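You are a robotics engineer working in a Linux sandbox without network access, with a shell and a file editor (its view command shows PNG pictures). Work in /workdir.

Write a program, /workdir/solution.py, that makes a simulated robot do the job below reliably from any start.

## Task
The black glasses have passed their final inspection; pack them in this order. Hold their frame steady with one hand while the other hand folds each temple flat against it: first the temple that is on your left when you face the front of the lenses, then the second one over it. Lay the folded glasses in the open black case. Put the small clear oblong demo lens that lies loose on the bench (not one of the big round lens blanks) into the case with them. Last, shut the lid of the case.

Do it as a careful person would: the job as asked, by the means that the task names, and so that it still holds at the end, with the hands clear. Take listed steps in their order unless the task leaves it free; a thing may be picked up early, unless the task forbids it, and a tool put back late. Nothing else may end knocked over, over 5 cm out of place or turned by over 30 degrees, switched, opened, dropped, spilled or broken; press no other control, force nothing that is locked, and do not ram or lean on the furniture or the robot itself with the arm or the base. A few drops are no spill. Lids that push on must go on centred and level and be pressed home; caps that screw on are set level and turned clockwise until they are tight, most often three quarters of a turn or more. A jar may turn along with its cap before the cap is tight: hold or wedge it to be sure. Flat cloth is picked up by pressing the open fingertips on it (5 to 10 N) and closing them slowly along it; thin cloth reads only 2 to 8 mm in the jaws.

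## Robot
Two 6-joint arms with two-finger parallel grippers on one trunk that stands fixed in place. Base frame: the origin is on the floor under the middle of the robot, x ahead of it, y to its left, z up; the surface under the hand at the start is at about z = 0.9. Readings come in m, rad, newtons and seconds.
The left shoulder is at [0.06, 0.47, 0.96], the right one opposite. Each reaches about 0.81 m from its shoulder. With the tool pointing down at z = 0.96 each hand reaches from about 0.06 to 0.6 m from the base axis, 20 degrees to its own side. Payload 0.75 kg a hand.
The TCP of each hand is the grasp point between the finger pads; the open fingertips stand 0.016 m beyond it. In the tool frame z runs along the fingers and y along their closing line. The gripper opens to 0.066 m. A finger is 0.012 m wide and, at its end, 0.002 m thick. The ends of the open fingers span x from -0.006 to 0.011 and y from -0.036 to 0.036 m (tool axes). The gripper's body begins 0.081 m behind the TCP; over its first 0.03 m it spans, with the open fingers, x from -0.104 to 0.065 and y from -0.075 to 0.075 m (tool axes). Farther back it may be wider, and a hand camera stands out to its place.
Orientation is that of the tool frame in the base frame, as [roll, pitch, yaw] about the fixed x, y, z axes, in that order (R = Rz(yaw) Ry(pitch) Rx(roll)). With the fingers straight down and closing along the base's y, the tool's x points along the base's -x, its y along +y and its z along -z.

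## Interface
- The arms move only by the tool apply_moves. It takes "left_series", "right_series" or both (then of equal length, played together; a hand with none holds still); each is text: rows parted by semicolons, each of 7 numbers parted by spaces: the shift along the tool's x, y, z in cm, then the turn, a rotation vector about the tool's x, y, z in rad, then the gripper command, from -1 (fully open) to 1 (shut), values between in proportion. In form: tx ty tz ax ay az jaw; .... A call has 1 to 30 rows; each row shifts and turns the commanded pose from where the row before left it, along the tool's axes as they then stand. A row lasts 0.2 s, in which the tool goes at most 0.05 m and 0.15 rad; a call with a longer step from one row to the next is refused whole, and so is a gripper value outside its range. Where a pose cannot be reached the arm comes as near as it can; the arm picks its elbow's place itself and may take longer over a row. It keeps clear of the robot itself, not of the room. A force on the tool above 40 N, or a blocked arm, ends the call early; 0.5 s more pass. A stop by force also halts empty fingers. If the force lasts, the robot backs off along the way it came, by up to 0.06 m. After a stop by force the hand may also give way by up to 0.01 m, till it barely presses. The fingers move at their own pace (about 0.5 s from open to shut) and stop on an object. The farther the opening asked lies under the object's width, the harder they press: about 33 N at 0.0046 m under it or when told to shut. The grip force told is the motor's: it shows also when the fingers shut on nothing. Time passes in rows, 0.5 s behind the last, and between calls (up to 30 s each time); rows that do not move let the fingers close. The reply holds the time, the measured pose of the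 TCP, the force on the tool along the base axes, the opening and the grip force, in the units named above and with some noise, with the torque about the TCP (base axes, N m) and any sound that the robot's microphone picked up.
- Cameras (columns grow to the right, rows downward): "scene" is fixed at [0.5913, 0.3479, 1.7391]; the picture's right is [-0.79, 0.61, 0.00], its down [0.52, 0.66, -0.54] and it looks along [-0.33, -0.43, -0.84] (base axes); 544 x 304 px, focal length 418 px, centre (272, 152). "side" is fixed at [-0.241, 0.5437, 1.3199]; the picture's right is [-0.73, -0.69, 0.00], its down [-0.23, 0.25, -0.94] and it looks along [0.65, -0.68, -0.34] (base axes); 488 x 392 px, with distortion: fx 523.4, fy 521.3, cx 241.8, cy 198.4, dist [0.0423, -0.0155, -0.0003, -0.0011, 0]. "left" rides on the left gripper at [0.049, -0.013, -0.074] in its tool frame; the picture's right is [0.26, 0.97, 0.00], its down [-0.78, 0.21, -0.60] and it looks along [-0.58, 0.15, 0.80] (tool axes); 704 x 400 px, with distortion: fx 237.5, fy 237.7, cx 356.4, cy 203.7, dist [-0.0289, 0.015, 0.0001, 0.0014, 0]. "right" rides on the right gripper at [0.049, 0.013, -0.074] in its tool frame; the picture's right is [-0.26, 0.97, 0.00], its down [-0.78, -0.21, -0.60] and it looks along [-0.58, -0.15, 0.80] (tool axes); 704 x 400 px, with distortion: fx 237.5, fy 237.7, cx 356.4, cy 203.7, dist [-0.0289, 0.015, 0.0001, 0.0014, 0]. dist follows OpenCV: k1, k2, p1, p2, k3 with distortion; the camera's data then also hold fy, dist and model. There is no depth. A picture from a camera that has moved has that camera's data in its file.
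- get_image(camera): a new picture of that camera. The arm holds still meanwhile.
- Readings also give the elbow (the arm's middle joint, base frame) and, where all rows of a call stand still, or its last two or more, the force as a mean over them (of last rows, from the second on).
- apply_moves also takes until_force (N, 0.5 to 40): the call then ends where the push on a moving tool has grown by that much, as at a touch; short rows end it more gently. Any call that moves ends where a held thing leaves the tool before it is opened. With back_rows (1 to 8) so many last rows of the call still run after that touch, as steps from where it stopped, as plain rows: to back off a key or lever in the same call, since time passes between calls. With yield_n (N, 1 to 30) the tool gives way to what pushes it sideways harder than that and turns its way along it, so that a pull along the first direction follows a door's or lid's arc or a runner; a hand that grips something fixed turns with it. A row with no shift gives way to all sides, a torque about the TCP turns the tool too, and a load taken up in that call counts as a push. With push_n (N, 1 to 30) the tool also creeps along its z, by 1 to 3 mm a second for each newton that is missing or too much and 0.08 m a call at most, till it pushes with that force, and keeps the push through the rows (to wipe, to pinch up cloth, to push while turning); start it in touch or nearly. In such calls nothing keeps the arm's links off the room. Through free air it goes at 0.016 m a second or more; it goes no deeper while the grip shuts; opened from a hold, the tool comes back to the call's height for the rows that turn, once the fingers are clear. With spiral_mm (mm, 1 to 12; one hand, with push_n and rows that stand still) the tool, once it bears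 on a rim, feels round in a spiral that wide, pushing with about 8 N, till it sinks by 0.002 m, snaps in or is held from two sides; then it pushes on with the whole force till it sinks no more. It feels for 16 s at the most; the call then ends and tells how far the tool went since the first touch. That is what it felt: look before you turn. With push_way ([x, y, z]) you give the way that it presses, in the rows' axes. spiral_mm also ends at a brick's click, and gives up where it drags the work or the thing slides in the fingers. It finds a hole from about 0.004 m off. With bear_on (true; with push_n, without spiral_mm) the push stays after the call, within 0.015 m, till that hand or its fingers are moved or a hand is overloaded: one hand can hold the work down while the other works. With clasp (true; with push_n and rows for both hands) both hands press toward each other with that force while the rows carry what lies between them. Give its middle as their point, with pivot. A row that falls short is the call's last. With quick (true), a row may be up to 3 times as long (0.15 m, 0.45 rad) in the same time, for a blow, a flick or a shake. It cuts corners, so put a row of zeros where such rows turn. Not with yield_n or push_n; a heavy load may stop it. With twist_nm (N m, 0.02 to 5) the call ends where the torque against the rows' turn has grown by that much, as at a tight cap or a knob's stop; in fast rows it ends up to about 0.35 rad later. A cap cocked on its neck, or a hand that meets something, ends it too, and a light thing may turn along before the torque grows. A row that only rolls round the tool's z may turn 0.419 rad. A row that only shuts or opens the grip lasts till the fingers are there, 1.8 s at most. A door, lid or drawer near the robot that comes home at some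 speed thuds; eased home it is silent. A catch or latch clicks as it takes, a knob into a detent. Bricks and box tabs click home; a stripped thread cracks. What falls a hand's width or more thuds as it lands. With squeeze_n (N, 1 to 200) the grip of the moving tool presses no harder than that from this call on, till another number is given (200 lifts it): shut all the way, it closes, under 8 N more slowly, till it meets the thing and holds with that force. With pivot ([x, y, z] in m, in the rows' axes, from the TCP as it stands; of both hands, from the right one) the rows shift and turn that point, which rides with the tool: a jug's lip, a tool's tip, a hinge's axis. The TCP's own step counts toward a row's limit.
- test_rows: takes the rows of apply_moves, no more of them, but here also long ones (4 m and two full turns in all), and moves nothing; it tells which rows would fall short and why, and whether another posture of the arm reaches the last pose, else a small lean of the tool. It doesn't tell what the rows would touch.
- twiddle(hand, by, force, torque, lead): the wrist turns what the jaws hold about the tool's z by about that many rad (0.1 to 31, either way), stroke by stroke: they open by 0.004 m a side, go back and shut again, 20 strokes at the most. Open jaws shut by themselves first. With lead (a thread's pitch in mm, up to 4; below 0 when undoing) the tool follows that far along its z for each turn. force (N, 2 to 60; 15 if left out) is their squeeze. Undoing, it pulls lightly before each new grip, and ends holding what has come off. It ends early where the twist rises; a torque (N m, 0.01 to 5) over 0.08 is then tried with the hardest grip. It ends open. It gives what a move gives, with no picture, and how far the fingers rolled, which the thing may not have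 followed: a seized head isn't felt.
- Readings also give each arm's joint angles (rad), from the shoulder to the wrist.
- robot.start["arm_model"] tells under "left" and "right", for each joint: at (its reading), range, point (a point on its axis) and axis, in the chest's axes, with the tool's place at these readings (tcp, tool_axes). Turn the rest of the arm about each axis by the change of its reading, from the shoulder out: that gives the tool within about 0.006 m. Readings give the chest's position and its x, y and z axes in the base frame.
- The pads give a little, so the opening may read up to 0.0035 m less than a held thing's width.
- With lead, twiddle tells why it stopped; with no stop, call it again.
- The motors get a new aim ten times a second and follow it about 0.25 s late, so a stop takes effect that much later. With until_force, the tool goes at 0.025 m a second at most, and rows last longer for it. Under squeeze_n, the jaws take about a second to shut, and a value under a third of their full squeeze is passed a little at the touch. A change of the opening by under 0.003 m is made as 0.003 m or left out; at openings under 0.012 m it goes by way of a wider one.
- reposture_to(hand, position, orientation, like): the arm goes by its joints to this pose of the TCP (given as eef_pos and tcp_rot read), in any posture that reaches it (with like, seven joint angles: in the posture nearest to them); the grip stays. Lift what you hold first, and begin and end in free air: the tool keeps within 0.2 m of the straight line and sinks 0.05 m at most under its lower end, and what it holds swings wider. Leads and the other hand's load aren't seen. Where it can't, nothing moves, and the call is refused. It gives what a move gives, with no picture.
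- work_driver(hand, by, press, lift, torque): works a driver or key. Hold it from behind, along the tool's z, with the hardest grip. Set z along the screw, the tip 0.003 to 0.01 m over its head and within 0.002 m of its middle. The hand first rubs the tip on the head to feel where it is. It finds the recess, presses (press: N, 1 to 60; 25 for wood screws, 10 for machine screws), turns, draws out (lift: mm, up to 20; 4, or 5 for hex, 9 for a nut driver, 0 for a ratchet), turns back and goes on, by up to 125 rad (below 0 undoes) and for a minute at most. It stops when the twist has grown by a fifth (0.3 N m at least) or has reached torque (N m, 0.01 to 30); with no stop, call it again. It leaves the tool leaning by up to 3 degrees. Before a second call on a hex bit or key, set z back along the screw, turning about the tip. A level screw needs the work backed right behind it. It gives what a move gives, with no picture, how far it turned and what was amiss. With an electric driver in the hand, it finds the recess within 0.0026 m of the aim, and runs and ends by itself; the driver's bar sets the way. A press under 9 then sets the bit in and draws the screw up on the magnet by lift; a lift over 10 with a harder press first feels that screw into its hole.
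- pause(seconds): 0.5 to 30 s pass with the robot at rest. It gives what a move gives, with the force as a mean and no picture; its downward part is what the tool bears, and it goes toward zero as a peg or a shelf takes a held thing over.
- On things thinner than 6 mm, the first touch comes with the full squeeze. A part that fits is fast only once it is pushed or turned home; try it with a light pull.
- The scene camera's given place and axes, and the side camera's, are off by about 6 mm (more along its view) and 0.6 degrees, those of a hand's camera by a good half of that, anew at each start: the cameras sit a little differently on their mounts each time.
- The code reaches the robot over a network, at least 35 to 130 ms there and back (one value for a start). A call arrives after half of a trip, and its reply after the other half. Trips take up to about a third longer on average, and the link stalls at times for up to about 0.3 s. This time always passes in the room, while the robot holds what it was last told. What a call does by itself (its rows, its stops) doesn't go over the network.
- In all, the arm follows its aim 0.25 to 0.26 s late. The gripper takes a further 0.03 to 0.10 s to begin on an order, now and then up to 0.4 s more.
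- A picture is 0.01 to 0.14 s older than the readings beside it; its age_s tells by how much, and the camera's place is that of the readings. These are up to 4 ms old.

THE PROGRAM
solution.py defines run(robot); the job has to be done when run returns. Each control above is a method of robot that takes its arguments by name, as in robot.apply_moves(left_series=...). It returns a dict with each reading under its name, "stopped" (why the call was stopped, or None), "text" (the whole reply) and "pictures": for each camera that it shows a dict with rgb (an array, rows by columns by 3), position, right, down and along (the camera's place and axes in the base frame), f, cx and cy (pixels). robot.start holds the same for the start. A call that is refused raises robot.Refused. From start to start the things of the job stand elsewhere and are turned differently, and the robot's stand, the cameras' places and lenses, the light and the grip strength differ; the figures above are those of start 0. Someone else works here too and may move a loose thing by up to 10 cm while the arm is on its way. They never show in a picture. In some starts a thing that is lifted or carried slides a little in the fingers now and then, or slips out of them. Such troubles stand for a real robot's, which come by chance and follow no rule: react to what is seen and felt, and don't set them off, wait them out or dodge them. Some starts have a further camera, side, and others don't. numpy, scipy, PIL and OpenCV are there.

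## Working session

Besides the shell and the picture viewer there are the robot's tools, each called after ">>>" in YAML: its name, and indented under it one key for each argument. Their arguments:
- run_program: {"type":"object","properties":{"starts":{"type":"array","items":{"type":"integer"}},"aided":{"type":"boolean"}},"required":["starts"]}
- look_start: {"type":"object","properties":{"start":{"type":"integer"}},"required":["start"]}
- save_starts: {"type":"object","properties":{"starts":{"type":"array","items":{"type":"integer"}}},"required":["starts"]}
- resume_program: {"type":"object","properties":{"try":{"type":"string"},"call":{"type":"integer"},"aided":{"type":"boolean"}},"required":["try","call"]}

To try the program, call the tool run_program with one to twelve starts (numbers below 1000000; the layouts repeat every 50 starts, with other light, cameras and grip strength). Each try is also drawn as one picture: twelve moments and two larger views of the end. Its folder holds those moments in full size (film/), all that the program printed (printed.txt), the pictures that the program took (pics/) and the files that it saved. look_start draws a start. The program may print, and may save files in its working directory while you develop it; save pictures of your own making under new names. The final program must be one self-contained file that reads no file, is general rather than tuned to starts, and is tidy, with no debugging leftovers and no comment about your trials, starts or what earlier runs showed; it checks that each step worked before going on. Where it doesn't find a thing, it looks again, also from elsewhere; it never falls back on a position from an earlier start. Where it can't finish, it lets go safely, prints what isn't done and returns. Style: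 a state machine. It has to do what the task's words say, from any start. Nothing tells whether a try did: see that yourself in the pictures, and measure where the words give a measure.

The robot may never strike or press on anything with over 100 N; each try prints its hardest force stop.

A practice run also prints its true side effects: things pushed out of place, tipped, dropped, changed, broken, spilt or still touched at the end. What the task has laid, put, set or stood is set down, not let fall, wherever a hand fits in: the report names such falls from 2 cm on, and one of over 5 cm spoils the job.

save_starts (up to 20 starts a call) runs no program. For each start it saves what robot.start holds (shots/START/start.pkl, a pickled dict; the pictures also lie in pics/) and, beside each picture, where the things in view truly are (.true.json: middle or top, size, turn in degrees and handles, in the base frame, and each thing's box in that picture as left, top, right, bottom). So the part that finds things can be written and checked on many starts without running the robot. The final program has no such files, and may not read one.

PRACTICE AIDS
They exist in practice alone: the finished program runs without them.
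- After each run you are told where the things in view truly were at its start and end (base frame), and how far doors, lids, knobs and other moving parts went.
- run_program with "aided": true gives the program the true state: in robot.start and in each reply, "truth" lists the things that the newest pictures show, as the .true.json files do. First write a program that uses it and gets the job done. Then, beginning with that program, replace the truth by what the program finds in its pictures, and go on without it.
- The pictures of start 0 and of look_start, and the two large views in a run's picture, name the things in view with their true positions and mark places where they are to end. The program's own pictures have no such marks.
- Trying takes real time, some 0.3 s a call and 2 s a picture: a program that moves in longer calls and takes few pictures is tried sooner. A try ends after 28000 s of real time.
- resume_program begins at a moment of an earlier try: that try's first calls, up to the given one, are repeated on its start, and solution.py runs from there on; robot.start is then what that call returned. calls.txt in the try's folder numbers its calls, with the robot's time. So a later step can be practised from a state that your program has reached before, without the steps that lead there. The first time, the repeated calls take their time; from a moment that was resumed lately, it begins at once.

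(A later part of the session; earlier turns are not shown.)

>>> run_program:
  starts: [4023,4024,4025,4026,4027,4028,4029,4030,4031,4032,4033,4034]

```text
start 4023: the program ran to its end; ended at 375 s after 216 calls; force stops 0; side effects: none; picture: runs/056_start4023/film.png
truly, at the start (base frame, m): glasses middle [0.32, -0.09, 0.918], turned -61.0 degrees; left temple middle [0.347, 0.006, 0.907], turned to 0.0 degrees (shut 0.0, open 89.0); right temple middle [0.416, -0.116, 0.907], turned to 0.0 degrees (shut 0.0, open 89.0); black glasses case top [0.418, 0.188, 0.903], turned -138.0 degrees; demo lens middle [0.384, -0.231, 0.902], turned 85.0 degrees; glasses case middle [0.419, 0.187, 0.915], turned -138.0 degrees; black case lid middle [0.47, 0.13, 0.946], turned to 138.0 degrees (shut 0.0, open 138.0); spray button middle [0.57, 0.114, 0.982], slid to -0.0 (shut 0.0, open 0.005); lens spray middle [0.57, 0.114, 0.938], turned -90.0 degrees; lens envelope middle [0.548, 0.022, 0.9], turned -92.0 degrees; lens envelope middle [0.547, -0.07, 0.9], turned -92.0 degrees; lid middle [0.656, 0.05, 1.037], turned -82.0 degrees; precision screwdriver middle [0.609, 0.072, 0.904], turned -29.0 degrees; order card middle [0.541, -0.467, 1.148], turned -89.0 degrees; rinse bottle middle [0.656, 0.05, 0.97], turned -82.0 degrees
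truly, at the end (base frame, m): glasses middle [0.41, 0.2, 0.921], turned -137.0 degrees; left temple middle [0.419, 0.194, 0.91], turned to 89.0 degrees (shut 0.0, open 89.0); right temple middle [0.419, 0.188, 0.91], turned to 85.2 degrees (shut 0.0, open 89.0); black glasses case top [0.414, 0.192, 0.903], turned -139.0 degrees; demo lens middle [0.426, 0.179, 0.911], turned -135.0 degrees; glasses case middle [0.415, 0.191, 0.915], turned -139.0 degrees; black case lid middle [0.415, 0.192, 0.944], turned to 0.2 degrees (shut 0.0, open 138.0); lens cloth middle [0.362, -0.575, 0.901], its own corners [[0.35, -0.501, 0.903], [0.298, -0.615, 0.902], [0.373, -0.647, 0.903], [0.422, -0.534, 0.9]], 97% lying open; order card middle [0.541, -0.467, 1.148], turned -89.0 degrees; used lens block middle [0.434, -0.605, 0.904], turned -90.0 degrees; spray button middle [0.57, 0.114, 0.982], slid to -0.0 (shut 0.0, open 0.005); lens spray middle [0.57, 0.114, 0.938], turned -90.0 degrees
truly, parts that move: left temple turns from 0 (shut) to 89 (open) degrees: 0 at the start, 0 to 89 on the way, 89 at the end; right temple turns from 0 (shut) to 89 (open) degrees: 0 at the start, 0 to 85.2 on the way, 85.2 at the end; black case lid turns from 0 (shut) to 138 (open) degrees: 138 at the start, 0.2 to 138 on the way, 0.2 at the end; spray button slides from 0 (shut) to 5 (open) mm: -0 at the start, -0 to -0 on the way, -0 at the end; pliers handle turns from 0 (shut) to 30 (open) degrees: 0 at the start, 0 to 0 on the way, 0 at the end
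FOLD_FIRST: the glasses have turned in the fingers
The glasses and the lens are packed, and the case is shut.

start 4024: the program ran to its end; ended at 360 s after 200 calls; force stops 0; side effects: none; picture: runs/056_start4024/film.png
truly, at the start (base frame, m): glasses middle [0.373, -0.046, 0.918], turned -64.0 degrees; left temple middle [0.406, 0.048, 0.907], turned to 0.0 degrees (shut 0.0, open 89.0); right temple middle [0.468, -0.077, 0.907], turned to 0.0 degrees (shut 0.0, open 89.0); black glasses case top [0.374, 0.155, 0.903], turned -26.0 degrees; demo lens middle [0.439, -0.201, 0.902], turned 81.0 degrees; glasses case middle [0.375, 0.156, 0.915], turned -26.0 degrees; black case lid middle [0.408, 0.224, 0.946], turned to 138.0 degrees (shut 0.0, open 138.0); spray button middle [0.62, 0.114, 0.982], slid to -0.0 (shut 0.0, open 0.005); lens envelope middle [0.597, -0.07, 0.9], turned -92.0 degrees; lens spray middle [0.62, 0.114, 0.938], turned -90.0 degrees; lens envelope middle [0.598, 0.022, 0.9], turned -92.0 degrees
truly, at the end (base frame, m): glasses middle [0.37, 0.143, 0.921], turned -25.0 degrees; left temple middle [0.373, 0.153, 0.91], turned to 89.0 degrees (shut 0.0, open 89.0); right temple middle [0.379, 0.155, 0.91], turned to 85.2 degrees (shut 0.0, open 89.0); black glasses case top [0.374, 0.153, 0.903], turned -27.0 degrees; demo lens middle [0.386, 0.168, 0.91], turned 154.0 degrees; glasses case middle [0.375, 0.155, 0.915], turned -27.0 degrees; black case lid middle [0.375, 0.154, 0.944], turned to 0.2 degrees (shut 0.0, open 138.0); lens cloth middle [0.412, -0.575, 0.901], its own corners [[0.4, -0.501, 0.903], [0.348, -0.615, 0.902], [0.423, -0.647, 0.903], [0.472, -0.534, 0.9]], 97% lying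 open; order card middle [0.591, -0.467, 1.148], turned -89.0 degrees; used lens block middle [0.484, -0.605, 0.904], turned -90.0 degrees; paper towel middle [0.517, 0.64, 0.902], its own corners [[0.433, 0.753, 0.904], [0.424, 0.535, 0.901], [0.601, 0.527, 0.9], [0.61, 0.746, 0.9]], 100% lying open
truly, parts that move: left temple turns from 0 (shut) to 89 (open) degrees: 0 at the start, 0 to 89 on the way, 89 at the end; right temple turns from 0 (shut) to 89 (open) degrees: 0 at the start, 0 to 85.2 on the way, 85.2 at the end; black case lid turns from 0 (shut) to 138 (open) degrees: 138 at the start, 0.2 to 138 on the way, 0.2 at the end; spray button slides from 0 (shut) to 5 (open) mm: -0 at the start, -0 to -0 on the way, -0 at the end; pliers handle turns from 0 (shut) to 30 (open) degrees: 0 at the start, 0 to 0 on the way, 0 at the end
FOLD_FIRST: the temple does not lie flat
FOLD_FIRST: the free hand cannot reach the temple
The glasses and the lens are packed, and the case is shut.

start 4025: the program ran to its end; ended at 310 s after 178 calls; force stops 0; side effects: none; picture: runs/056_start4025/film.png
truly, at the start (base frame, m): glasses middle [0.317, -0.029, 0.918], turned -123.0 degrees; left temple middle [0.415, -0.01, 0.907], turned to 0.0 degrees (shut 0.0, open 89.0); right temple middle [0.338, -0.127, 0.907], turned to 0.0 degrees (shut 0.0, open 89.0); black glasses case top [0.442, 0.23, 0.903], turned 153.0 degrees; demo lens middle [0.363, -0.247, 0.902], turned 89.0 degrees; glasses case middle [0.441, 0.229, 0.915], turned 153.0 degrees; black case lid middle [0.406, 0.161, 0.946], turned to 138.0 degrees (shut 0.0, open 138.0); order card middle [0.541, -0.517, 1.148], turned -89.0 degrees; lens cloth middle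 [0.362, -0.625, 0.901], its own corners [[0.35, -0.551, 0.903], [0.298, -0.665, 0.902], [0.373, -0.697, 0.903], [0.423, -0.584, 0.9]], 97% lying open; used lens block middle [0.434, -0.655, 0.904], turned -90.0 degrees; spray button middle [0.57, 0.064, 0.982], slid to -0.0 (shut 0.0, open 0.005); lens spray middle [0.57, 0.064, 0.938], turned -90.0 degrees; lens envelope middle [0.548, -0.028, 0.9], turned -92.0 degrees; lid middle [0.656, 0.0, 1.037], turned -82.0 degrees; precision screwdriver middle [0.609, 0.022, 0.904], turned -29.0 degrees
truly, at the end (base frame, m): glasses middle [0.448, 0.237, 0.921], turned 152.0 degrees; left temple middle [0.445, 0.227, 0.91], turned to 89.0 degrees (shut 0.0, open 89.0); right temple middle [0.439, 0.225, 0.91], turned to 85.2 degrees (shut 0.0, open 89.0); black glasses case top [0.442, 0.23, 0.903], turned 153.0 degrees; demo lens middle [0.431, 0.214, 0.911], turned 151.0 degrees; glasses case middle [0.441, 0.229, 0.915], turned 153.0 degrees; black case lid middle [0.441, 0.229, 0.944], turned to -0.0 degrees (shut 0.0, open 138.0); lens cloth middle [0.362, -0.625, 0.901], its own corners [[0.35, -0.551, 0.903], [0.298, -0.665, 0.902], [0.373, -0.697, 0.903], [0.423, -0.584, 0.9]], 97% lying open; order card middle [0.541, -0.517, 1.148], turned -89.0 degrees; paper towel middle [0.467, 0.591, 0.902], its own corners [[0.383, 0.703, 0.904], [0.374, 0.485, 0.901], [0.55, 0.477, 0.9], [0.56, 0.696, 0.9]], 100% lying open; used lens block middle [0.434, -0.655, 0.904], turned -90.0 degrees; lens envelope middle [0.547, -0.12, 0.9], turned -91.0 degrees
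truly, parts that move: left temple turns from 0 (shut) to 89 (open) degrees: 0 at the start, 0 to 89 on the way, 89 at the end; right temple turns from 0 (shut) to 89 (open) degrees: 0 at the start, 0 to 85.2 on the way, 85.2 at the end; black case lid turns from 0 (shut) to 138 (open) degrees: 138 at the start, -0 to 138 on the way, -0 at the end; spray button slides from 0 (shut) to 5 (open) mm: -0 at the start, -0 to -0 on the way, -0 at the end; pliers handle turns from 0 (shut) to 30 (open) degrees: 0 at the start, 0 to 0 on the way, 0 at the end
The glasses and the lens are packed, and the case is shut.

start 4026: the program ran to its end; ended at 397 s after 229 calls; force stops 0; side effects: none; picture: runs/056_start4026/film.png
truly, at the start (base frame, m): glasses middle [0.385, -0.068, 0.918], turned -91.0 degrees; left temple middle [0.457, 0.001, 0.907], turned to 0.0 degrees (shut 0.0, open 89.0); right temple middle [0.455, -0.139, 0.907], turned to 0.0 degrees (shut 0.0, open 89.0); black glasses case top [0.431, 0.128, 0.903], turned -144.0 degrees; demo lens middle [0.466, -0.188, 0.902], turned -22.0 degrees; glasses case middle [0.432, 0.127, 0.915], turned -144.0 degrees; black case lid middle [0.477, 0.066, 0.946], turned to 138.0 degrees (shut 0.0, open 138.0); spray button middle [0.62, 0.064, 0.982], slid to -0.0 (shut 0.0, open 0.005); lens spray middle [0.62, 0.064, 0.938], turned -90.0 degrees; lens envelope middle [0.597, -0.12, 0.9], turned -92.0 degrees; lens envelope middle [0.598, -0.028, 0.9], turned -92.0 degrees
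truly, at the end (base frame, m): glasses middle [0.421, 0.131, 0.921], turned -143.0 degrees; left temple middle [0.429, 0.123, 0.91], turned to 89.0 degrees (shut 0.0, open 89.0); right temple middle [0.429, 0.117, 0.91], turned to 85.2 degrees (shut 0.0, open 89.0); black glasses case top [0.429, 0.128, 0.903], turned -143.0 degrees; demo lens middle [0.44, 0.113, 0.911], turned 38.0 degrees; glasses case middle [0.43, 0.127, 0.915], turned -143.0 degrees; black case lid middle [0.429, 0.127, 0.944], turned to 0.2 degrees (shut 0.0, open 138.0); lens cloth middle [0.412, -0.625, 0.901], its own corners [[0.4, -0.551, 0.903], [0.348, -0.665, 0.902], [0.423, -0.697, 0.903], [0.472, -0.584, 0.9]], 97% lying open; paper towel middle [0.517, 0.59, 0.902], its own corners [[0.433, 0.703, 0.904], [0.424, 0.485, 0.901], [0.601, 0.477, 0.9], [0.61, 0.696, 0.9]], 100% lying open
truly, parts that move: left temple turns from 0 (shut) to 89 (open) degrees: 0 at the start, 0 to 89 on the way, 89 at the end; right temple turns from 0 (shut) to 89 (open) degrees: 0 at the start, 0 to 85.2 on the way, 85.2 at the end; black case lid turns from 0 (shut) to 138 (open) degrees: 138 at the start, 0.2 to 138 on the way, 0.2 at the end; spray button slides from 0 (shut) to 5 (open) mm: -0 at the start, -0 to -0 on the way, -0 at the end; pliers handle turns from 0 (shut) to 30 (open) degrees: 0 at the start, 0 to 0 on the way, 0 at the end
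The glasses and the lens are packed, and the case is shut.

start 4027: the program ran to its end; ended at 353 s after 191 calls; force stops 0; side effects: none; picture: runs/056_start4027/film.png
truly, at the start (base frame, m): glasses middle [0.412, -0.075, 0.918], turned -96.0 degrees; left temple middle [0.491, -0.014, 0.907], turned to 0.0 degrees (shut 0.0, open 89.0); right temple middle [0.475, -0.153, 0.907], turned to 0.0 degrees (shut 0.0, open 89.0); black glasses case top [0.465, 0.168, 0.903], turned -30.0 degrees; demo lens middle [0.489, -0.303, 0.902], turned -17.0 degrees; glasses case middle [0.466, 0.169, 0.915], turned -30.0 degrees; black case lid middle [0.503, 0.235, 0.946], turned to 138.0 degrees (shut 0.0, open 138.0)
truly, at the end (base frame, m): glasses middle [0.466, 0.148, 0.921], turned -28.0 degrees; left temple middle [0.469, 0.159, 0.91], turned to 89.0 degrees (shut 0.0, open 89.0); right temple middle [0.475, 0.16, 0.91], turned to 85.2 degrees (shut 0.0, open 89.0); black glasses case top [0.464, 0.156, 0.903], turned -29.0 degrees; demo lens middle [0.471, 0.173, 0.911], turned 153.0 degrees; glasses case middle [0.464, 0.157, 0.915], turned -29.0 degrees; black case lid middle [0.464, 0.157, 0.944], turned to 0.2 degrees (shut 0.0, open 138.0); lens cloth middle [0.462, -0.625, 0.901], its own corners [[0.45, -0.551, 0.903], [0.398, -0.665, 0.902], [0.473, -0.697, 0.903], [0.523, -0.584, 0.9]], 97% lying open; paper towel middle [0.567, 0.591, 0.902], its own corners [[0.483, 0.703, 0.904], [0.474, 0.485, 0.901], [0.65, 0.477, 0.9], [0.66, 0.696, 0.9]], 100% lying open; order card middle [0.641, -0.517, 1.148], turned -89.0 degrees
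truly, parts that move: left temple turns from 0 (shut) to 89 (open) degrees: 0 at the start, 0 to 89 on the way, 89 at the end; right temple turns from 0 (shut) to 89 (open) degrees: 0 at the start, 0 to 85.2 on the way, 85.2 at the end; black case lid turns from 0 (shut) to 138 (open) degrees: 138 at the start, 0.2 to 138 on the way, 0.2 at the end; spray button slides from 0 (shut) to 5 (open) mm: -0 at the start, -0 to -0 on the way, -0 at the end; pliers handle turns from 0 (shut) to 30 (open) degrees: 0 at the start, 0 to 0 on the way, 0 at the end; edger window slides from 0 (shut) to 200 (open) mm: -0 at the start, -0 to -0 on the way, -0 at the end
The glasses and the lens are packed, and the case is shut.

start 4028: the program ran to its end; ended at 348 s after 194 calls; force stops 0; side effects: none; picture: runs/056_start4028/film.png
truly, at the start (base frame, m): glasses middle [0.312, -0.017, 0.918], turned -127.0 degrees; left temple middle [0.411, -0.005, 0.907], turned to 0.0 degrees (shut 0.0, open 89.0); right temple middle [0.326, -0.116, 0.907], turned to 0.0 degrees (shut 0.0, open 89.0); black glasses case top [0.418, 0.156, 0.903], turned 4.0 degrees; demo lens middle [0.359, -0.255, 0.902], turned 67.0 degrees; glasses case middle [0.418, 0.158, 0.915], turned 4.0 degrees; black case lid middle [0.413, 0.233, 0.946], turned to 138.0 degrees (shut 0.0, open 138.0); order card middle [0.541, -0.467, 1.148], turned -89.0 degrees; lens cloth middle [0.362, -0.575, 0.901], its own corners [[0.35, -0.501, 0.903], [0.298, -0.615, 0.902], [0.373, -0.647, 0.903], [0.423, -0.534, 0.9]], 97% lying open; used lens block middle [0.434, -0.605, 0.904], turned -90.0 degrees; spray button middle [0.57, 0.114, 0.982], slid to -0.0 (shut 0.0, open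 0.005); lens spray middle [0.57, 0.114, 0.938], turned -90.0 degrees; lens envelope middle [0.548, 0.022, 0.9], turned -92.0 degrees; lid middle [0.656, 0.05, 1.037], turned -82.0 degrees; lens envelope middle [0.547, -0.07, 0.9], turned -91.0 degrees; precision screwdriver middle [0.609, 0.072, 0.904], turned -29.0 degrees
truly, at the end (base frame, m): glasses middle [0.417, 0.138, 0.921], turned 3.0 degrees; left temple middle [0.414, 0.148, 0.91], turned to 89.0 degrees (shut 0.0, open 89.0); right temple middle [0.418, 0.153, 0.91], turned to 85.1 degrees (shut 0.0, open 89.0); black glasses case top [0.416, 0.15, 0.903], turned 4.0 degrees; demo lens middle [0.416, 0.166, 0.91], turned -174.0 degrees; glasses case middle [0.416, 0.151, 0.915], turned 4.0 degrees; black case lid middle [0.416, 0.151, 0.944], turned to 0.2 degrees (shut 0.0, open 138.0); lens cloth middle [0.362, -0.575, 0.901], its own corners [[0.35, -0.501, 0.903], [0.298, -0.615, 0.902], [0.373, -0.647, 0.903], [0.423, -0.534, 0.9]], 97% lying open; order card middle [0.541, -0.467, 1.148], turned -89.0 degrees; used lens block middle [0.434, -0.605, 0.904], turned -90.0 degrees; paper towel middle [0.467, 0.641, 0.902], its own corners [[0.383, 0.753, 0.904], [0.374, 0.535, 0.901], [0.55, 0.527, 0.9], [0.56, 0.746, 0.9]], 100% lying open; spray button middle [0.57, 0.114, 0.982], slid to -0.0 (shut 0.0, open 0.005); lens spray middle [0.57, 0.114, 0.938], turned -90.0 degrees
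truly, parts that move: left temple turns from 0 (shut) to 89 (open) degrees: 0 at the start, 0 to 89 on the way, 89 at the end; right temple turns from 0 (shut) to 89 (open) degrees: 0 at the start, 0 to 85.2 on the way, 85.1 at the end; black case lid turns from 0 (shut) to 138 (open) degrees: 138 at the start, 0.2 to 138 on the way, 0.2 at the end; spray button slides from 0 (shut) to 5 (open) mm: -0 at the start, -0 to -0 on the way, -0 at the end; pliers handle turns from 0 (shut) to 30 (open) degrees: 0 at the start, 0 to 0 on the way, 0 at the end
TAKE_LENS: the grip has missed: the fingers stopped 0 mm apart
TAKE_LENS: lost track of the demo lens: seen elsewhere
The glasses and the lens are packed, and the case is shut.

start 4029: the program ran to its end; ended at 465 s after 243 calls; force stops 0; side effects: none; picture: runs/056_start4029/film.png
truly, at the start (base frame, m): glasses middle [0.364, -0.064, 0.918], turned -117.0 degrees; left temple middle [0.459, -0.035, 0.907], turned to 0.0 degrees (shut 0.0, open 89.0); right temple middle [0.395, -0.159, 0.907], turned to 0.0 degrees (shut 0.0, open 89.0); black glasses case top [0.442, 0.186, 0.903], turned 77.0 degrees; demo lens middle [0.437, -0.299, 0.902], turned -138.0 degrees; glasses case middle [0.44, 0.186, 0.915], turned 77.0 degrees; black case lid middle [0.367, 0.203, 0.946], turned to 138.0 degrees (shut 0.0, open 138.0); spray button middle [0.62, 0.064, 0.982], slid to -0.0 (shut 0.0, open 0.005); lens envelope middle [0.597, -0.12, 0.9], turned -92.0 degrees; lens spray middle [0.62, 0.064, 0.938], turned -90.0 degrees; lens envelope middle [0.598, -0.028, 0.9], turned -92.0 degrees
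truly, at the end (base frame, m): glasses middle [0.457, 0.184, 0.921], turned 79.0 degrees; left temple middle [0.447, 0.184, 0.91], turned to 89.0 degrees (shut 0.0, open 89.0); right temple middle [0.443, 0.19, 0.91], turned to 85.1 degrees (shut 0.0, open 89.0); black glasses case top [0.446, 0.186, 0.903], turned 78.0 degrees; demo lens middle [0.43, 0.188, 0.911], turned 80.0 degrees; glasses case middle [0.444, 0.186, 0.915], turned 78.0 degrees; black case lid middle [0.445, 0.186, 0.944], turned to 0.2 degrees (shut 0.0, open 138.0); lens cloth middle [0.412, -0.625, 0.901], its own corners [[0.4, -0.551, 0.903], [0.348, -0.665, 0.902], [0.423, -0.697, 0.903], [0.472, -0.584, 0.9]], 97% lying open; order card middle [0.591, -0.517, 1.148], turned -89.0 degrees; paper towel middle [0.517, 0.59, 0.902], its own corners [[0.433, 0.703, 0.904], [0.424, 0.485, 0.901], [0.601, 0.477, 0.9], [0.61, 0.696, 0.9]], 100% lying open; used lens block middle [0.484, -0.655, 0.904], turned -90.0 degrees
truly, parts that move: left temple turns from 0 (shut) to 89 (open) degrees: 0 at the start, 0 to 89 on the way, 89 at the end; right temple turns from 0 (shut) to 89 (open) degrees: 0 at the start, 0 to 85.2 on the way, 85.1 at the end; black case lid turns from 0 (shut) to 138 (open) degrees: 138 at the start, 0.2 to 138 on the way, 0.2 at the end; spray button slides from 0 (shut) to 5 (open) mm: -0 at the start, -0 to -0 on the way, -0 at the end; pliers handle turns from 0 (shut) to 30 (open) degrees: 0 at the start, 0 to 0 on the way, 0 at the end; edger window slides from 0 (shut) to 200 (open) mm: -0 at the start, -0 to -0 on the way, -0 at the end
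TAKE_GLASSES: a move was cut short: stopped in row 4 (left hand): the held thing left the tool; the commanded pose is now the measured one
RECOVER: lost track of the glasses: slipped out of the fingers
TAKE_LENS: the grip has missed: the fingers stopped 0 mm apart
TAKE_LENS: lost track of the demo lens: seen elsewhere
The glasses and the lens are packed, and the case is shut.

start 4030: the program ran to its end; ended at 317 s after 176 calls; force stops 0; side effects: none; picture: runs/056_start4030/film.png
truly, at the start (base frame, m): glasses middle [0.345, -0.105, 0.918], turned -82.0 degrees; left temple middle [0.406, -0.026, 0.907], turned to 0.0 degrees (shut 0.0, open 89.0); right temple middle [0.425, -0.164, 0.907], turned to 0.0 degrees (shut 0.0, open 89.0); black glasses case top [0.382, 0.2, 0.903], turned -135.0 degrees; demo lens middle [0.391, -0.239, 0.902], turned -14.0 degrees; glasses case middle [0.383, 0.199, 0.915], turned -135.0 degrees; black case lid middle [0.437, 0.146, 0.946], turned to 138.0 degrees (shut 0.0, open 138.0); spray button middle [0.57, 0.014, 0.982], slid to -0.0 (shut 0.0, open 0.005); lens envelope middle [0.547, -0.17, 0.9], turned -92.0 degrees; lens spray middle [0.57, 0.014, 0.938], turned -90.0 degrees; lens envelope middle [0.548, -0.078, 0.9], turned -92.0 degrees; lid middle [0.656, -0.05, 1.037], turned -82.0 degrees; rinse bottle middle [0.656, -0.05, 0.97], turned -82.0 degrees; precision screwdriver middle [0.609, -0.028, 0.904], turned -29.0 degrees
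truly, at the end (base frame, m): glasses middle [0.376, 0.211, 0.921], turned -135.0 degrees; left temple middle [0.385, 0.205, 0.91], turned to 89.0 degrees (shut 0.0, open 89.0); right temple middle [0.385, 0.199, 0.91], turned to 85.2 degrees (shut 0.0, open 89.0); black glasses case top [0.379, 0.204, 0.903], turned -135.0 degrees; demo lens middle [0.394, 0.192, 0.911], turned -134.0 degrees; glasses case middle [0.381, 0.203, 0.915], turned -135.0 degrees; black case lid middle [0.38, 0.204, 0.944], turned to 0.2 degrees (shut 0.0, open 138.0); paper towel middle [0.467, 0.54, 0.902], its own corners [[0.383, 0.653, 0.904], [0.374, 0.435, 0.901], [0.551, 0.427, 0.9], [0.56, 0.646, 0.9]], 100% lying open; order card middle [0.541, -0.567, 1.148], turned -89.0 degrees; lens cloth middle [0.362, -0.675, 0.901], its own corners [[0.35, -0.601, 0.903], [0.298, -0.715, 0.902], [0.373, -0.747, 0.903], [0.422, -0.634, 0.9]], 97% lying open; lens envelope middle [0.547, -0.17, 0.9], turned -92.0 degrees; backing strip middle [0.634, -0.296, 0.9], turned -94.0 degrees; pliers handle middle [0.639, -0.295, 0.905], turned to 0.0 degrees (shut 0.0, open 30.0); edger window middle [0.621, 0.547, 1.207], slid to -0.0 (shut 0.0, open 0.2); pliers middle [0.633, -0.272, 0.905], turned -106.0 degrees
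truly, parts that move: left temple turns from 0 (shut) to 89 (open) degrees: 0 at the start, 0 to 89 on the way, 89 at the end; right temple turns from 0 (shut) to 89 (open) degrees: 0 at the start, 0 to 85.3 on the way, 85.2 at the end; black case lid turns from 0 (shut) to 138 (open) degrees: 138 at the start, 0.2 to 138 on the way, 0.2 at the end; spray button slides from 0 (shut) to 5 (open) mm: -0 at the start, -0 to -0 on the way, -0 at the end; pliers handle turns from 0 (shut) to 30 (open) degrees: 0 at the start, 0 to 0 on the way, 0 at the end; edger window slides from 0 (shut) to 200 (open) mm: -0 at the start, -0 to -0 on the way, -0 at the end
The glasses and the lens are packed, and the case is shut.

start 4031: the program ran to its end; ended at 356 s after 186 calls; force stops 0; side effects: none; picture: runs/056_start4031/film.png
truly, at the start (base frame, m): glasses middle [0.259, -0.039, 0.918], turned -91.0 degrees; left temple middle [0.332, 0.029, 0.907], turned to 0.0 degrees (shut 0.0, open 89.0); right temple middle [0.329, -0.111, 0.907], turned to 0.0 degrees (shut 0.0, open 89.0); black glasses case top [0.316, 0.201, 0.903], turned 103.0 degrees; demo lens middle [0.299, -0.251, 0.902], turned -53.0 degrees; glasses case middle [0.314, 0.201, 0.915], turned 103.0 degrees; black case lid middle [0.241, 0.184, 0.946], turned to 138.0 degrees (shut 0.0, open 138.0); spray button middle [0.57, 0.114, 0.982], slid to -0.0 (shut 0.0, open 0.005); lens envelope middle [0.547, -0.07, 0.9], turned -92.0 degrees; lens spray middle [0.57, 0.114, 0.938], turned -90.0 degrees; lens envelope middle [0.548, 0.022, 0.9], turned -92.0 degrees; lid middle [0.656, 0.05, 1.037], turned -82.0 degrees; precision screwdriver middle [0.609, 0.072,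 0.904], turned -29.0 degrees; rinse bottle middle [0.656, 0.05, 0.97], turned -82.0 degrees
truly, at the end (base frame, m): glasses middle [0.328, 0.201, 0.921], turned 103.0 degrees; left temple middle [0.318, 0.196, 0.91], turned to 89.0 degrees (shut 0.0, open 89.0); right temple middle [0.313, 0.2, 0.91], turned to 85.2 degrees (shut 0.0, open 89.0); black glasses case top [0.32, 0.199, 0.903], turned 102.0 degrees; demo lens middle [0.302, 0.196, 0.911], turned 105.0 degrees; glasses case middle [0.318, 0.199, 0.915], turned 102.0 degrees; black case lid middle [0.319, 0.199, 0.944], turned to 0.2 degrees (shut 0.0, open 138.0); lens cloth middle [0.362, -0.575, 0.901], its own corners [[0.35, -0.501, 0.903], [0.298, -0.615, 0.902], [0.373, -0.647, 0.903], [0.422, -0.534, 0.9]], 97% lying open; order card middle [0.541, -0.467, 1.148], turned -89.0 degrees; used lens block middle [0.434, -0.605, 0.904], turned -90.0 degrees; paper towel middle [0.467, 0.64, 0.902], its own corners [[0.383, 0.753, 0.904], [0.374, 0.535, 0.901], [0.551, 0.527, 0.9], [0.56, 0.746, 0.9]], 100% lying open; spray button middle [0.57, 0.114, 0.982], slid to -0.0 (shut 0.0, open 0.005); lens spray middle [0.57, 0.114, 0.938], turned -90.0 degrees
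truly, parts that move: left temple turns from 0 (shut) to 89 (open) degrees: 0 at the start, 0 to 89 on the way, 89 at the end; right temple turns from 0 (shut) to 89 (open) degrees: 0 at the start, 0 to 85.2 on the way, 85.2 at the end; black case lid turns from 0 (shut) to 138 (open) degrees: 138 at the start, 0.2 to 138 on the way, 0.2 at the end; spray button slides from 0 (shut) to 5 (open) mm: -0 at the start, -0 to -0 on the way, -0 at the end; pliers handle turns from 0 (shut) to 30 (open) degrees: 0 at the start, 0 to 0 on the way, 0 at the end
TAKE_LENS: lost track of the demo lens: seen elsewhere
The glasses and the lens are packed, and the case is shut.

start 4032: the program ran to its end; ended at 355 s after 197 calls; force stops 0; side effects: none; picture: runs/056_start4032/film.png
truly, at the start (base frame, m): glasses middle [0.369, -0.051, 0.918], turned -51.0 degrees; left temple middle [0.38, 0.048, 0.907], turned to 0.0 degrees (shut 0.0, open 89.0); right temple middle [0.468, -0.061, 0.907], turned to 0.0 degrees (shut 0.0, open 89.0); black glasses case top [0.5, 0.125, 0.903], turned -47.0 degrees; demo lens middle [0.423, -0.192, 0.902], turned -34.0 degrees; glasses case middle [0.501, 0.126, 0.915], turned -47.0 degrees; black case lid middle [0.557, 0.177, 0.946], turned to 138.0 degrees (shut 0.0, open 138.0); spray button middle [0.62, 0.064, 0.982], slid to -0.0 (shut 0.0, open 0.005); lens spray middle [0.62, 0.064, 0.938], turned -90.0 degrees; lens envelope middle [0.597, -0.12, 0.9], turned -92.0 degrees; lens envelope middle [0.598, -0.028, 0.9], turned -92.0 degrees
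truly, at the end (base frame, m): glasses middle [0.492, 0.117, 0.921], turned -45.0 degrees; left temple middle [0.498, 0.126, 0.91], turned to 89.0 degrees (shut 0.0, open 89.0); right temple middle [0.504, 0.126, 0.91], turned to 85.2 degrees (shut 0.0, open 89.0); black glasses case top [0.499, 0.122, 0.903], turned -46.0 degrees; demo lens middle [0.509, 0.138, 0.911], turned 136.0 degrees; glasses case middle [0.5, 0.123, 0.915], turned -46.0 degrees; black case lid middle [0.5, 0.123, 0.944], turned to 0.2 degrees (shut 0.0, open 138.0); lens cloth middle [0.412, -0.625, 0.901], its own corners [[0.4, -0.551, 0.903], [0.348, -0.665, 0.902], [0.423, -0.697, 0.903], [0.472, -0.584, 0.9]], 97% lying open; order card middle [0.591, -0.517, 1.148], turned -89.0 degrees; paper towel middle [0.517, 0.59, 0.902], its own corners [[0.433, 0.703, 0.904], [0.424, 0.485, 0.901], [0.601, 0.477, 0.9], [0.61, 0.696, 0.9]], 100% lying open; used lens block middle [0.484, -0.655, 0.904], turned -90.0 degrees
truly, parts that move: left temple turns from 0 (shut) to 89 (open) degrees: 0 at the start, 0 to 89 on the way, 89 at the end; right temple turns from 0 (shut) to 89 (open) degrees: 0 at the start, 0 to 85.2 on the way, 85.2 at the end; black case lid turns from 0 (shut) to 138 (open) degrees: 138 at the start, 0.2 to 138 on the way, 0.2 at the end; spray button slides from 0 (shut) to 5 (open) mm: -0 at the start, -0 to -0 on the way, -0 at the end; pliers handle turns from 0 (shut) to 30 (open) degrees: 0 at the start, 0 to 0 on the way, 0 at the end
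The glasses and the lens are packed, and the case is shut.

start 4033: the program ran to its end; ended at 385 s after 210 calls; force stops 0; side effects: none; picture: runs/056_start4033/film.png
truly, at the start (base frame, m): glasses middle [0.36, -0.115, 0.918], turned -132.0 degrees; left temple middle [0.46, -0.11, 0.907], turned to 0.0 degrees (shut 0.0, open 89.0); right temple middle [0.367, -0.215, 0.907], turned to 0.0 degrees (shut 0.0, open 89.0); black glasses case top [0.428, 0.088, 0.903], turned -86.0 degrees; demo lens middle [0.407, -0.368, 0.902], turned -100.0 degrees; glasses case middle [0.43, 0.088, 0.915], turned -86.0 degrees; black case lid middle [0.505, 0.094, 0.946], turned to 138.0 degrees (shut 0.0, open 138.0); paper towel middle [0.517, 0.541, 0.902], its own corners [[0.433, 0.653, 0.904], [0.424, 0.435, 0.901], [0.6, 0.427, 0.9], [0.61, 0.646, 0.9]], 100% lying open; edger window middle [0.671, 0.547, 1.207], slid to -0.0 (shut 0.0, open 0.2); lens envelope middle [0.597, -0.17, 0.9], turned -91.0 degrees; lens envelope middle [0.598, -0.078, 0.9], turned -92.0 degrees
truly, at the end (base frame, m): glasses middle [0.437, 0.098, 0.921], turned 96.0 degrees; left temple middle [0.427, 0.095, 0.91], turned to 89.0 degrees (shut 0.0, open 89.0); right temple middle [0.422, 0.099, 0.91], turned to 85.2 degrees (shut 0.0, open 89.0); black glasses case top [0.421, 0.092, 0.903], turned -86.0 degrees; demo lens middle [0.411, 0.095, 0.911], turned 98.0 degrees; glasses case middle [0.423, 0.092, 0.915], turned -86.0 degrees; black case lid middle [0.423, 0.092, 0.944], turned to 0.2 degrees (shut 0.0, open 138.0); paper towel middle [0.517, 0.541, 0.902], its own corners [[0.433, 0.653, 0.904], [0.424, 0.435, 0.901], [0.6, 0.427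, 0.9], [0.61, 0.646, 0.9]], 100% lying open; lens cloth middle [0.412, -0.675, 0.901], its own corners [[0.4, -0.601, 0.903], [0.348, -0.715, 0.902], [0.423, -0.747, 0.903], [0.473, -0.634, 0.9]], 97% lying open; order card middle [0.591, -0.567, 1.148], turned -89.0 degrees
truly, parts that move: left temple turns from 0 (shut) to 89 (open) degrees: 0 at the start, 0 to 89 on the way, 89 at the end; right temple turns from 0 (shut) to 89 (open) degrees: 0 at the start, 0 to 85.2 on the way, 85.2 at the end; black case lid turns from 0 (shut) to 138 (open) degrees: 138 at the start, 0.2 to 138 on the way, 0.2 at the end; edger window slides from 0 (shut) to 200 (open) mm: -0 at the start, -0 to -0 on the way, -0 at the end; spray button slides from 0 (shut) to 5 (open) mm: -0 at the start, -0 to -0 on the way, -0 at the end; pliers handle turns from 0 (shut) to 30 (open) degrees: 0 at the start, 0 to 0 on the way, 0 at the end
The glasses and the lens are packed, and the case is shut.

start 4034: the program ran to its end; ended at 514 s after 286 calls; force stops 0; side effects: none; picture: runs/056_start4034/film.png
truly, at the start (base frame, m): glasses middle [0.375, -0.023, 0.918], turned -72.0 degrees; left temple middle [0.421, 0.066, 0.907], turned to 0.0 degrees (shut 0.0, open 89.0); right temple middle [0.464, -0.067, 0.907], turned to 0.0 degrees (shut 0.0, open 89.0); black glasses case top [0.433, 0.196, 0.903], turned 95.0 degrees; demo lens middle [0.452, -0.152, 0.902], turned -82.0 degrees; glasses case middle [0.431, 0.196, 0.915], turned 95.0 degrees; black case lid middle [0.356, 0.189, 0.946], turned to 138.0 degrees (shut 0.0, open 138.0); lens cloth middle [0.462, -0.575, 0.901], its own corners [[0.45, -0.501, 0.903], [0.398, -0.615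, 0.902], [0.473, -0.647, 0.903], [0.523, -0.534, 0.9]], 97% lying open; order card middle [0.641, -0.467, 1.148], turned -89.0 degrees; used lens block middle [0.534, -0.605, 0.904], turned -90.0 degrees; spray button middle [0.67, 0.114, 0.982], slid to -0.0 (shut 0.0, open 0.005)
truly, at the end (base frame, m): glasses middle [0.455, 0.195, 0.921], turned 96.0 degrees; left temple middle [0.444, 0.192, 0.91], turned to 89.0 degrees (shut 0.0, open 89.0); right temple middle [0.44, 0.196, 0.91], turned to 85.1 degrees (shut 0.0, open 89.0); black glasses case top [0.444, 0.197, 0.903], turned 95.0 degrees; demo lens middle [0.438, 0.193, 0.913], turned -86.0 degrees; glasses case middle [0.443, 0.197, 0.915], turned 95.0 degrees; black case lid middle [0.443, 0.197, 0.944], turned to -0.0 degrees (shut 0.0, open 138.0); lens cloth middle [0.462, -0.575, 0.901], its own corners [[0.45, -0.501, 0.903], [0.398, -0.615, 0.902], [0.473, -0.647, 0.903], [0.523, -0.534, 0.9]], 97% lying open; order card middle [0.641, -0.467, 1.148], turned -89.0 degrees
truly, parts that move: left temple turns from 0 (shut) to 89 (open) degrees: 0 at the start, 0 to 89 on the way, 89 at the end; right temple turns from 0 (shut) to 89 (open) degrees: 0 at the start, 0 to 85.2 on the way, 85.1 at the end; black case lid turns from 0 (shut) to 138 (open) degrees: 138 at the start, -0 to 138 on the way, -0 at the end; spray button slides from 0 (shut) to 5 (open) mm: -0 at the start, -0 to -0 on the way, -0 at the end; pliers handle turns from 0 (shut) to 30 (open) degrees: 0 at the start, 0 to 0 on the way, 0 at the end
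TAKE_LENS: the grip has missed: the fingers stopped 0 mm apart
TAKE_LENS: lost track of the demo lens: seen elsewhere
TAKE_LENS: the grip has missed: the fingers stopped 0 mm apart
TAKE_LENS: lost track of the demo lens: seen elsewhere
STOW_LENS: a move was cut short: stopped in row 15 (left hand): the held thing left the tool; the commanded pose is now the measured one
RECOVER: lost track of the demo lens: slipped out of the fingers
The glasses and the lens are packed, and the case is shut.
```

```bash
cd /workdir/dev && ls && cat mk.sh && ./mk.sh final && wc /workdir/solution.py && awk 'length>120' /workdir/solution.py | wc -l && grep -n -i -E "spy|trace|debug|start [0-9]|trial|run [0-9]" /workdir/solution.py | head -20
```

```text
V0.pkl
V3.pkl
V8.pkl
apex.py
ba.py
cal.py
common.py
drag_1.pkl
drag_2.pkl
e1.py
e_cal.py
e_drag.py
e_drag2.py
e_drag3.py
e_drag4.py
e_mask.py
e_park.py
e_tip.py
ed.py
ends.py
ends_044.png
errfit.py
fit_case.py
fit_case2.py
fit_gl.py
fit_lens.py
fitg.py
gl0.npy
gl8.npy
gp.npy
grip.py
hull.py
kin.py
lagfit.py
lib.py
m.png
m1191.png
m2.png
mk.sh
o1
o1.txt
o2
o2.txt
o3.txt
o4.txt
o_mask.txt
ortho_case.py
parts
parts_v0
parts_v1
parts_v10
parts_v11
parts_v12
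parts_v2
parts_v3
parts_v4
parts_v5
parts_v6
parts_v7
parts_v8
parts_v9
probe1.py
probe2.py
probe3.py
probe4.py
probe5.py
probe6.py
probe_common.py
room.py
room0.pkl
sheet.py
solution_validated_044.py
spy.py
station.py
station2.py
sum.sh
survey_design.py
t_aim.py
t_c.py
t_cal2.py
t_cal3.py
t_calls.py
t_chain.py
t_dbg.py
t_drag.py
t_drag2.py
t_fall.py
t_fit.py
t_fold.py
t_force.py
t_grips.py
t_in.py
t_l165.py
t_lensrank.py
t_lg.py
t_lg2.py
t_lid.py
t_lidreach.py
t_map.py
t_mask.py
t_pack.py
t_plan.py
t_q.py
t_real.py
t_search.py
t_shut.py
t_slide.py
t_slide2.py
t_slide3.py
t_slide_data.py
t_slips.py
t_survey.py
t_survey2.py
t_survey3.py
t_temple.py
t_temple_data.py
t_tip.py
t_tip2.py
t_tip3.py
t_tip4.py
t_tip5.py
t_x.py
t_y.py
t_z.py
tips.pkl
tr.sh
v_02.py
v_47.py
v_dr.py
vol.py
x_back.py
x_brisk.py
x_dr.py
x_drop.py
x_hem.py
x_lens.py
x_lens2.py
x_lid.py
x_re.py
#!/bin/bash
# mk.sh [run call [exp.py]] : traced build;  mk.sh final : the clean program
cd /workdir/dev
if [ "$1" = final ]; then cat parts/p* > ../solution.py; else cat parts/p* spy.py $3 > ../solution.py; [ -n "$2" ] && echo "RESUME=('$1',$2)" >> ../solution.py; fi
python3 -m py_compile ../solution.py
  2242  12259 105935 /workdir/solution.py
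0
215:    def trace(self, poses):
365:        path = arm.trace([arm.pose] + way)[1:]
1212:        path = self.arm.trace(way)
```

```bash
cd /workdir; ls runs | tail -14; for s in 4028 4029 4034; do echo == $s; cat runs/056_start$s/printed.txt | head -40; done
```

```text
055_start4021
055_start4022
056_start4023
056_start4024
056_start4025
056_start4026
056_start4027
056_start4028
056_start4029
056_start4030
056_start4031
056_start4032
056_start4033
056_start4034
== 4028
TAKE_LENS: the grip has missed: the fingers stopped 0 mm apart
TAKE_LENS: lost track of the demo lens: seen elsewhere
The glasses and the lens are packed, and the case is shut.
== 4029
TAKE_GLASSES: a move was cut short: stopped in row 4 (left hand): the held thing left the tool; the commanded pose is now the measured one
RECOVER: lost track of the glasses: slipped out of the fingers
TAKE_LENS: the grip has missed: the fingers stopped 0 mm apart
TAKE_LENS: lost track of the demo lens: seen elsewhere
The glasses and the lens are packed, and the case is shut.
== 4034
TAKE_LENS: the grip has missed: the fingers stopped 0 mm apart
TAKE_LENS: lost track of the demo lens: seen elsewhere
TAKE_LENS: the grip has missed: the fingers stopped 0 mm apart
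TAKE_LENS: lost track of the demo lens: seen elsewhere
STOW_LENS: a move was cut short: stopped in row 15 (left hand): the held thing left the tool; the commanded pose is now the measured one
RECOVER: lost track of the demo lens: slipped out of the fingers
The glasses and the lens are packed, and the case is shut.
```

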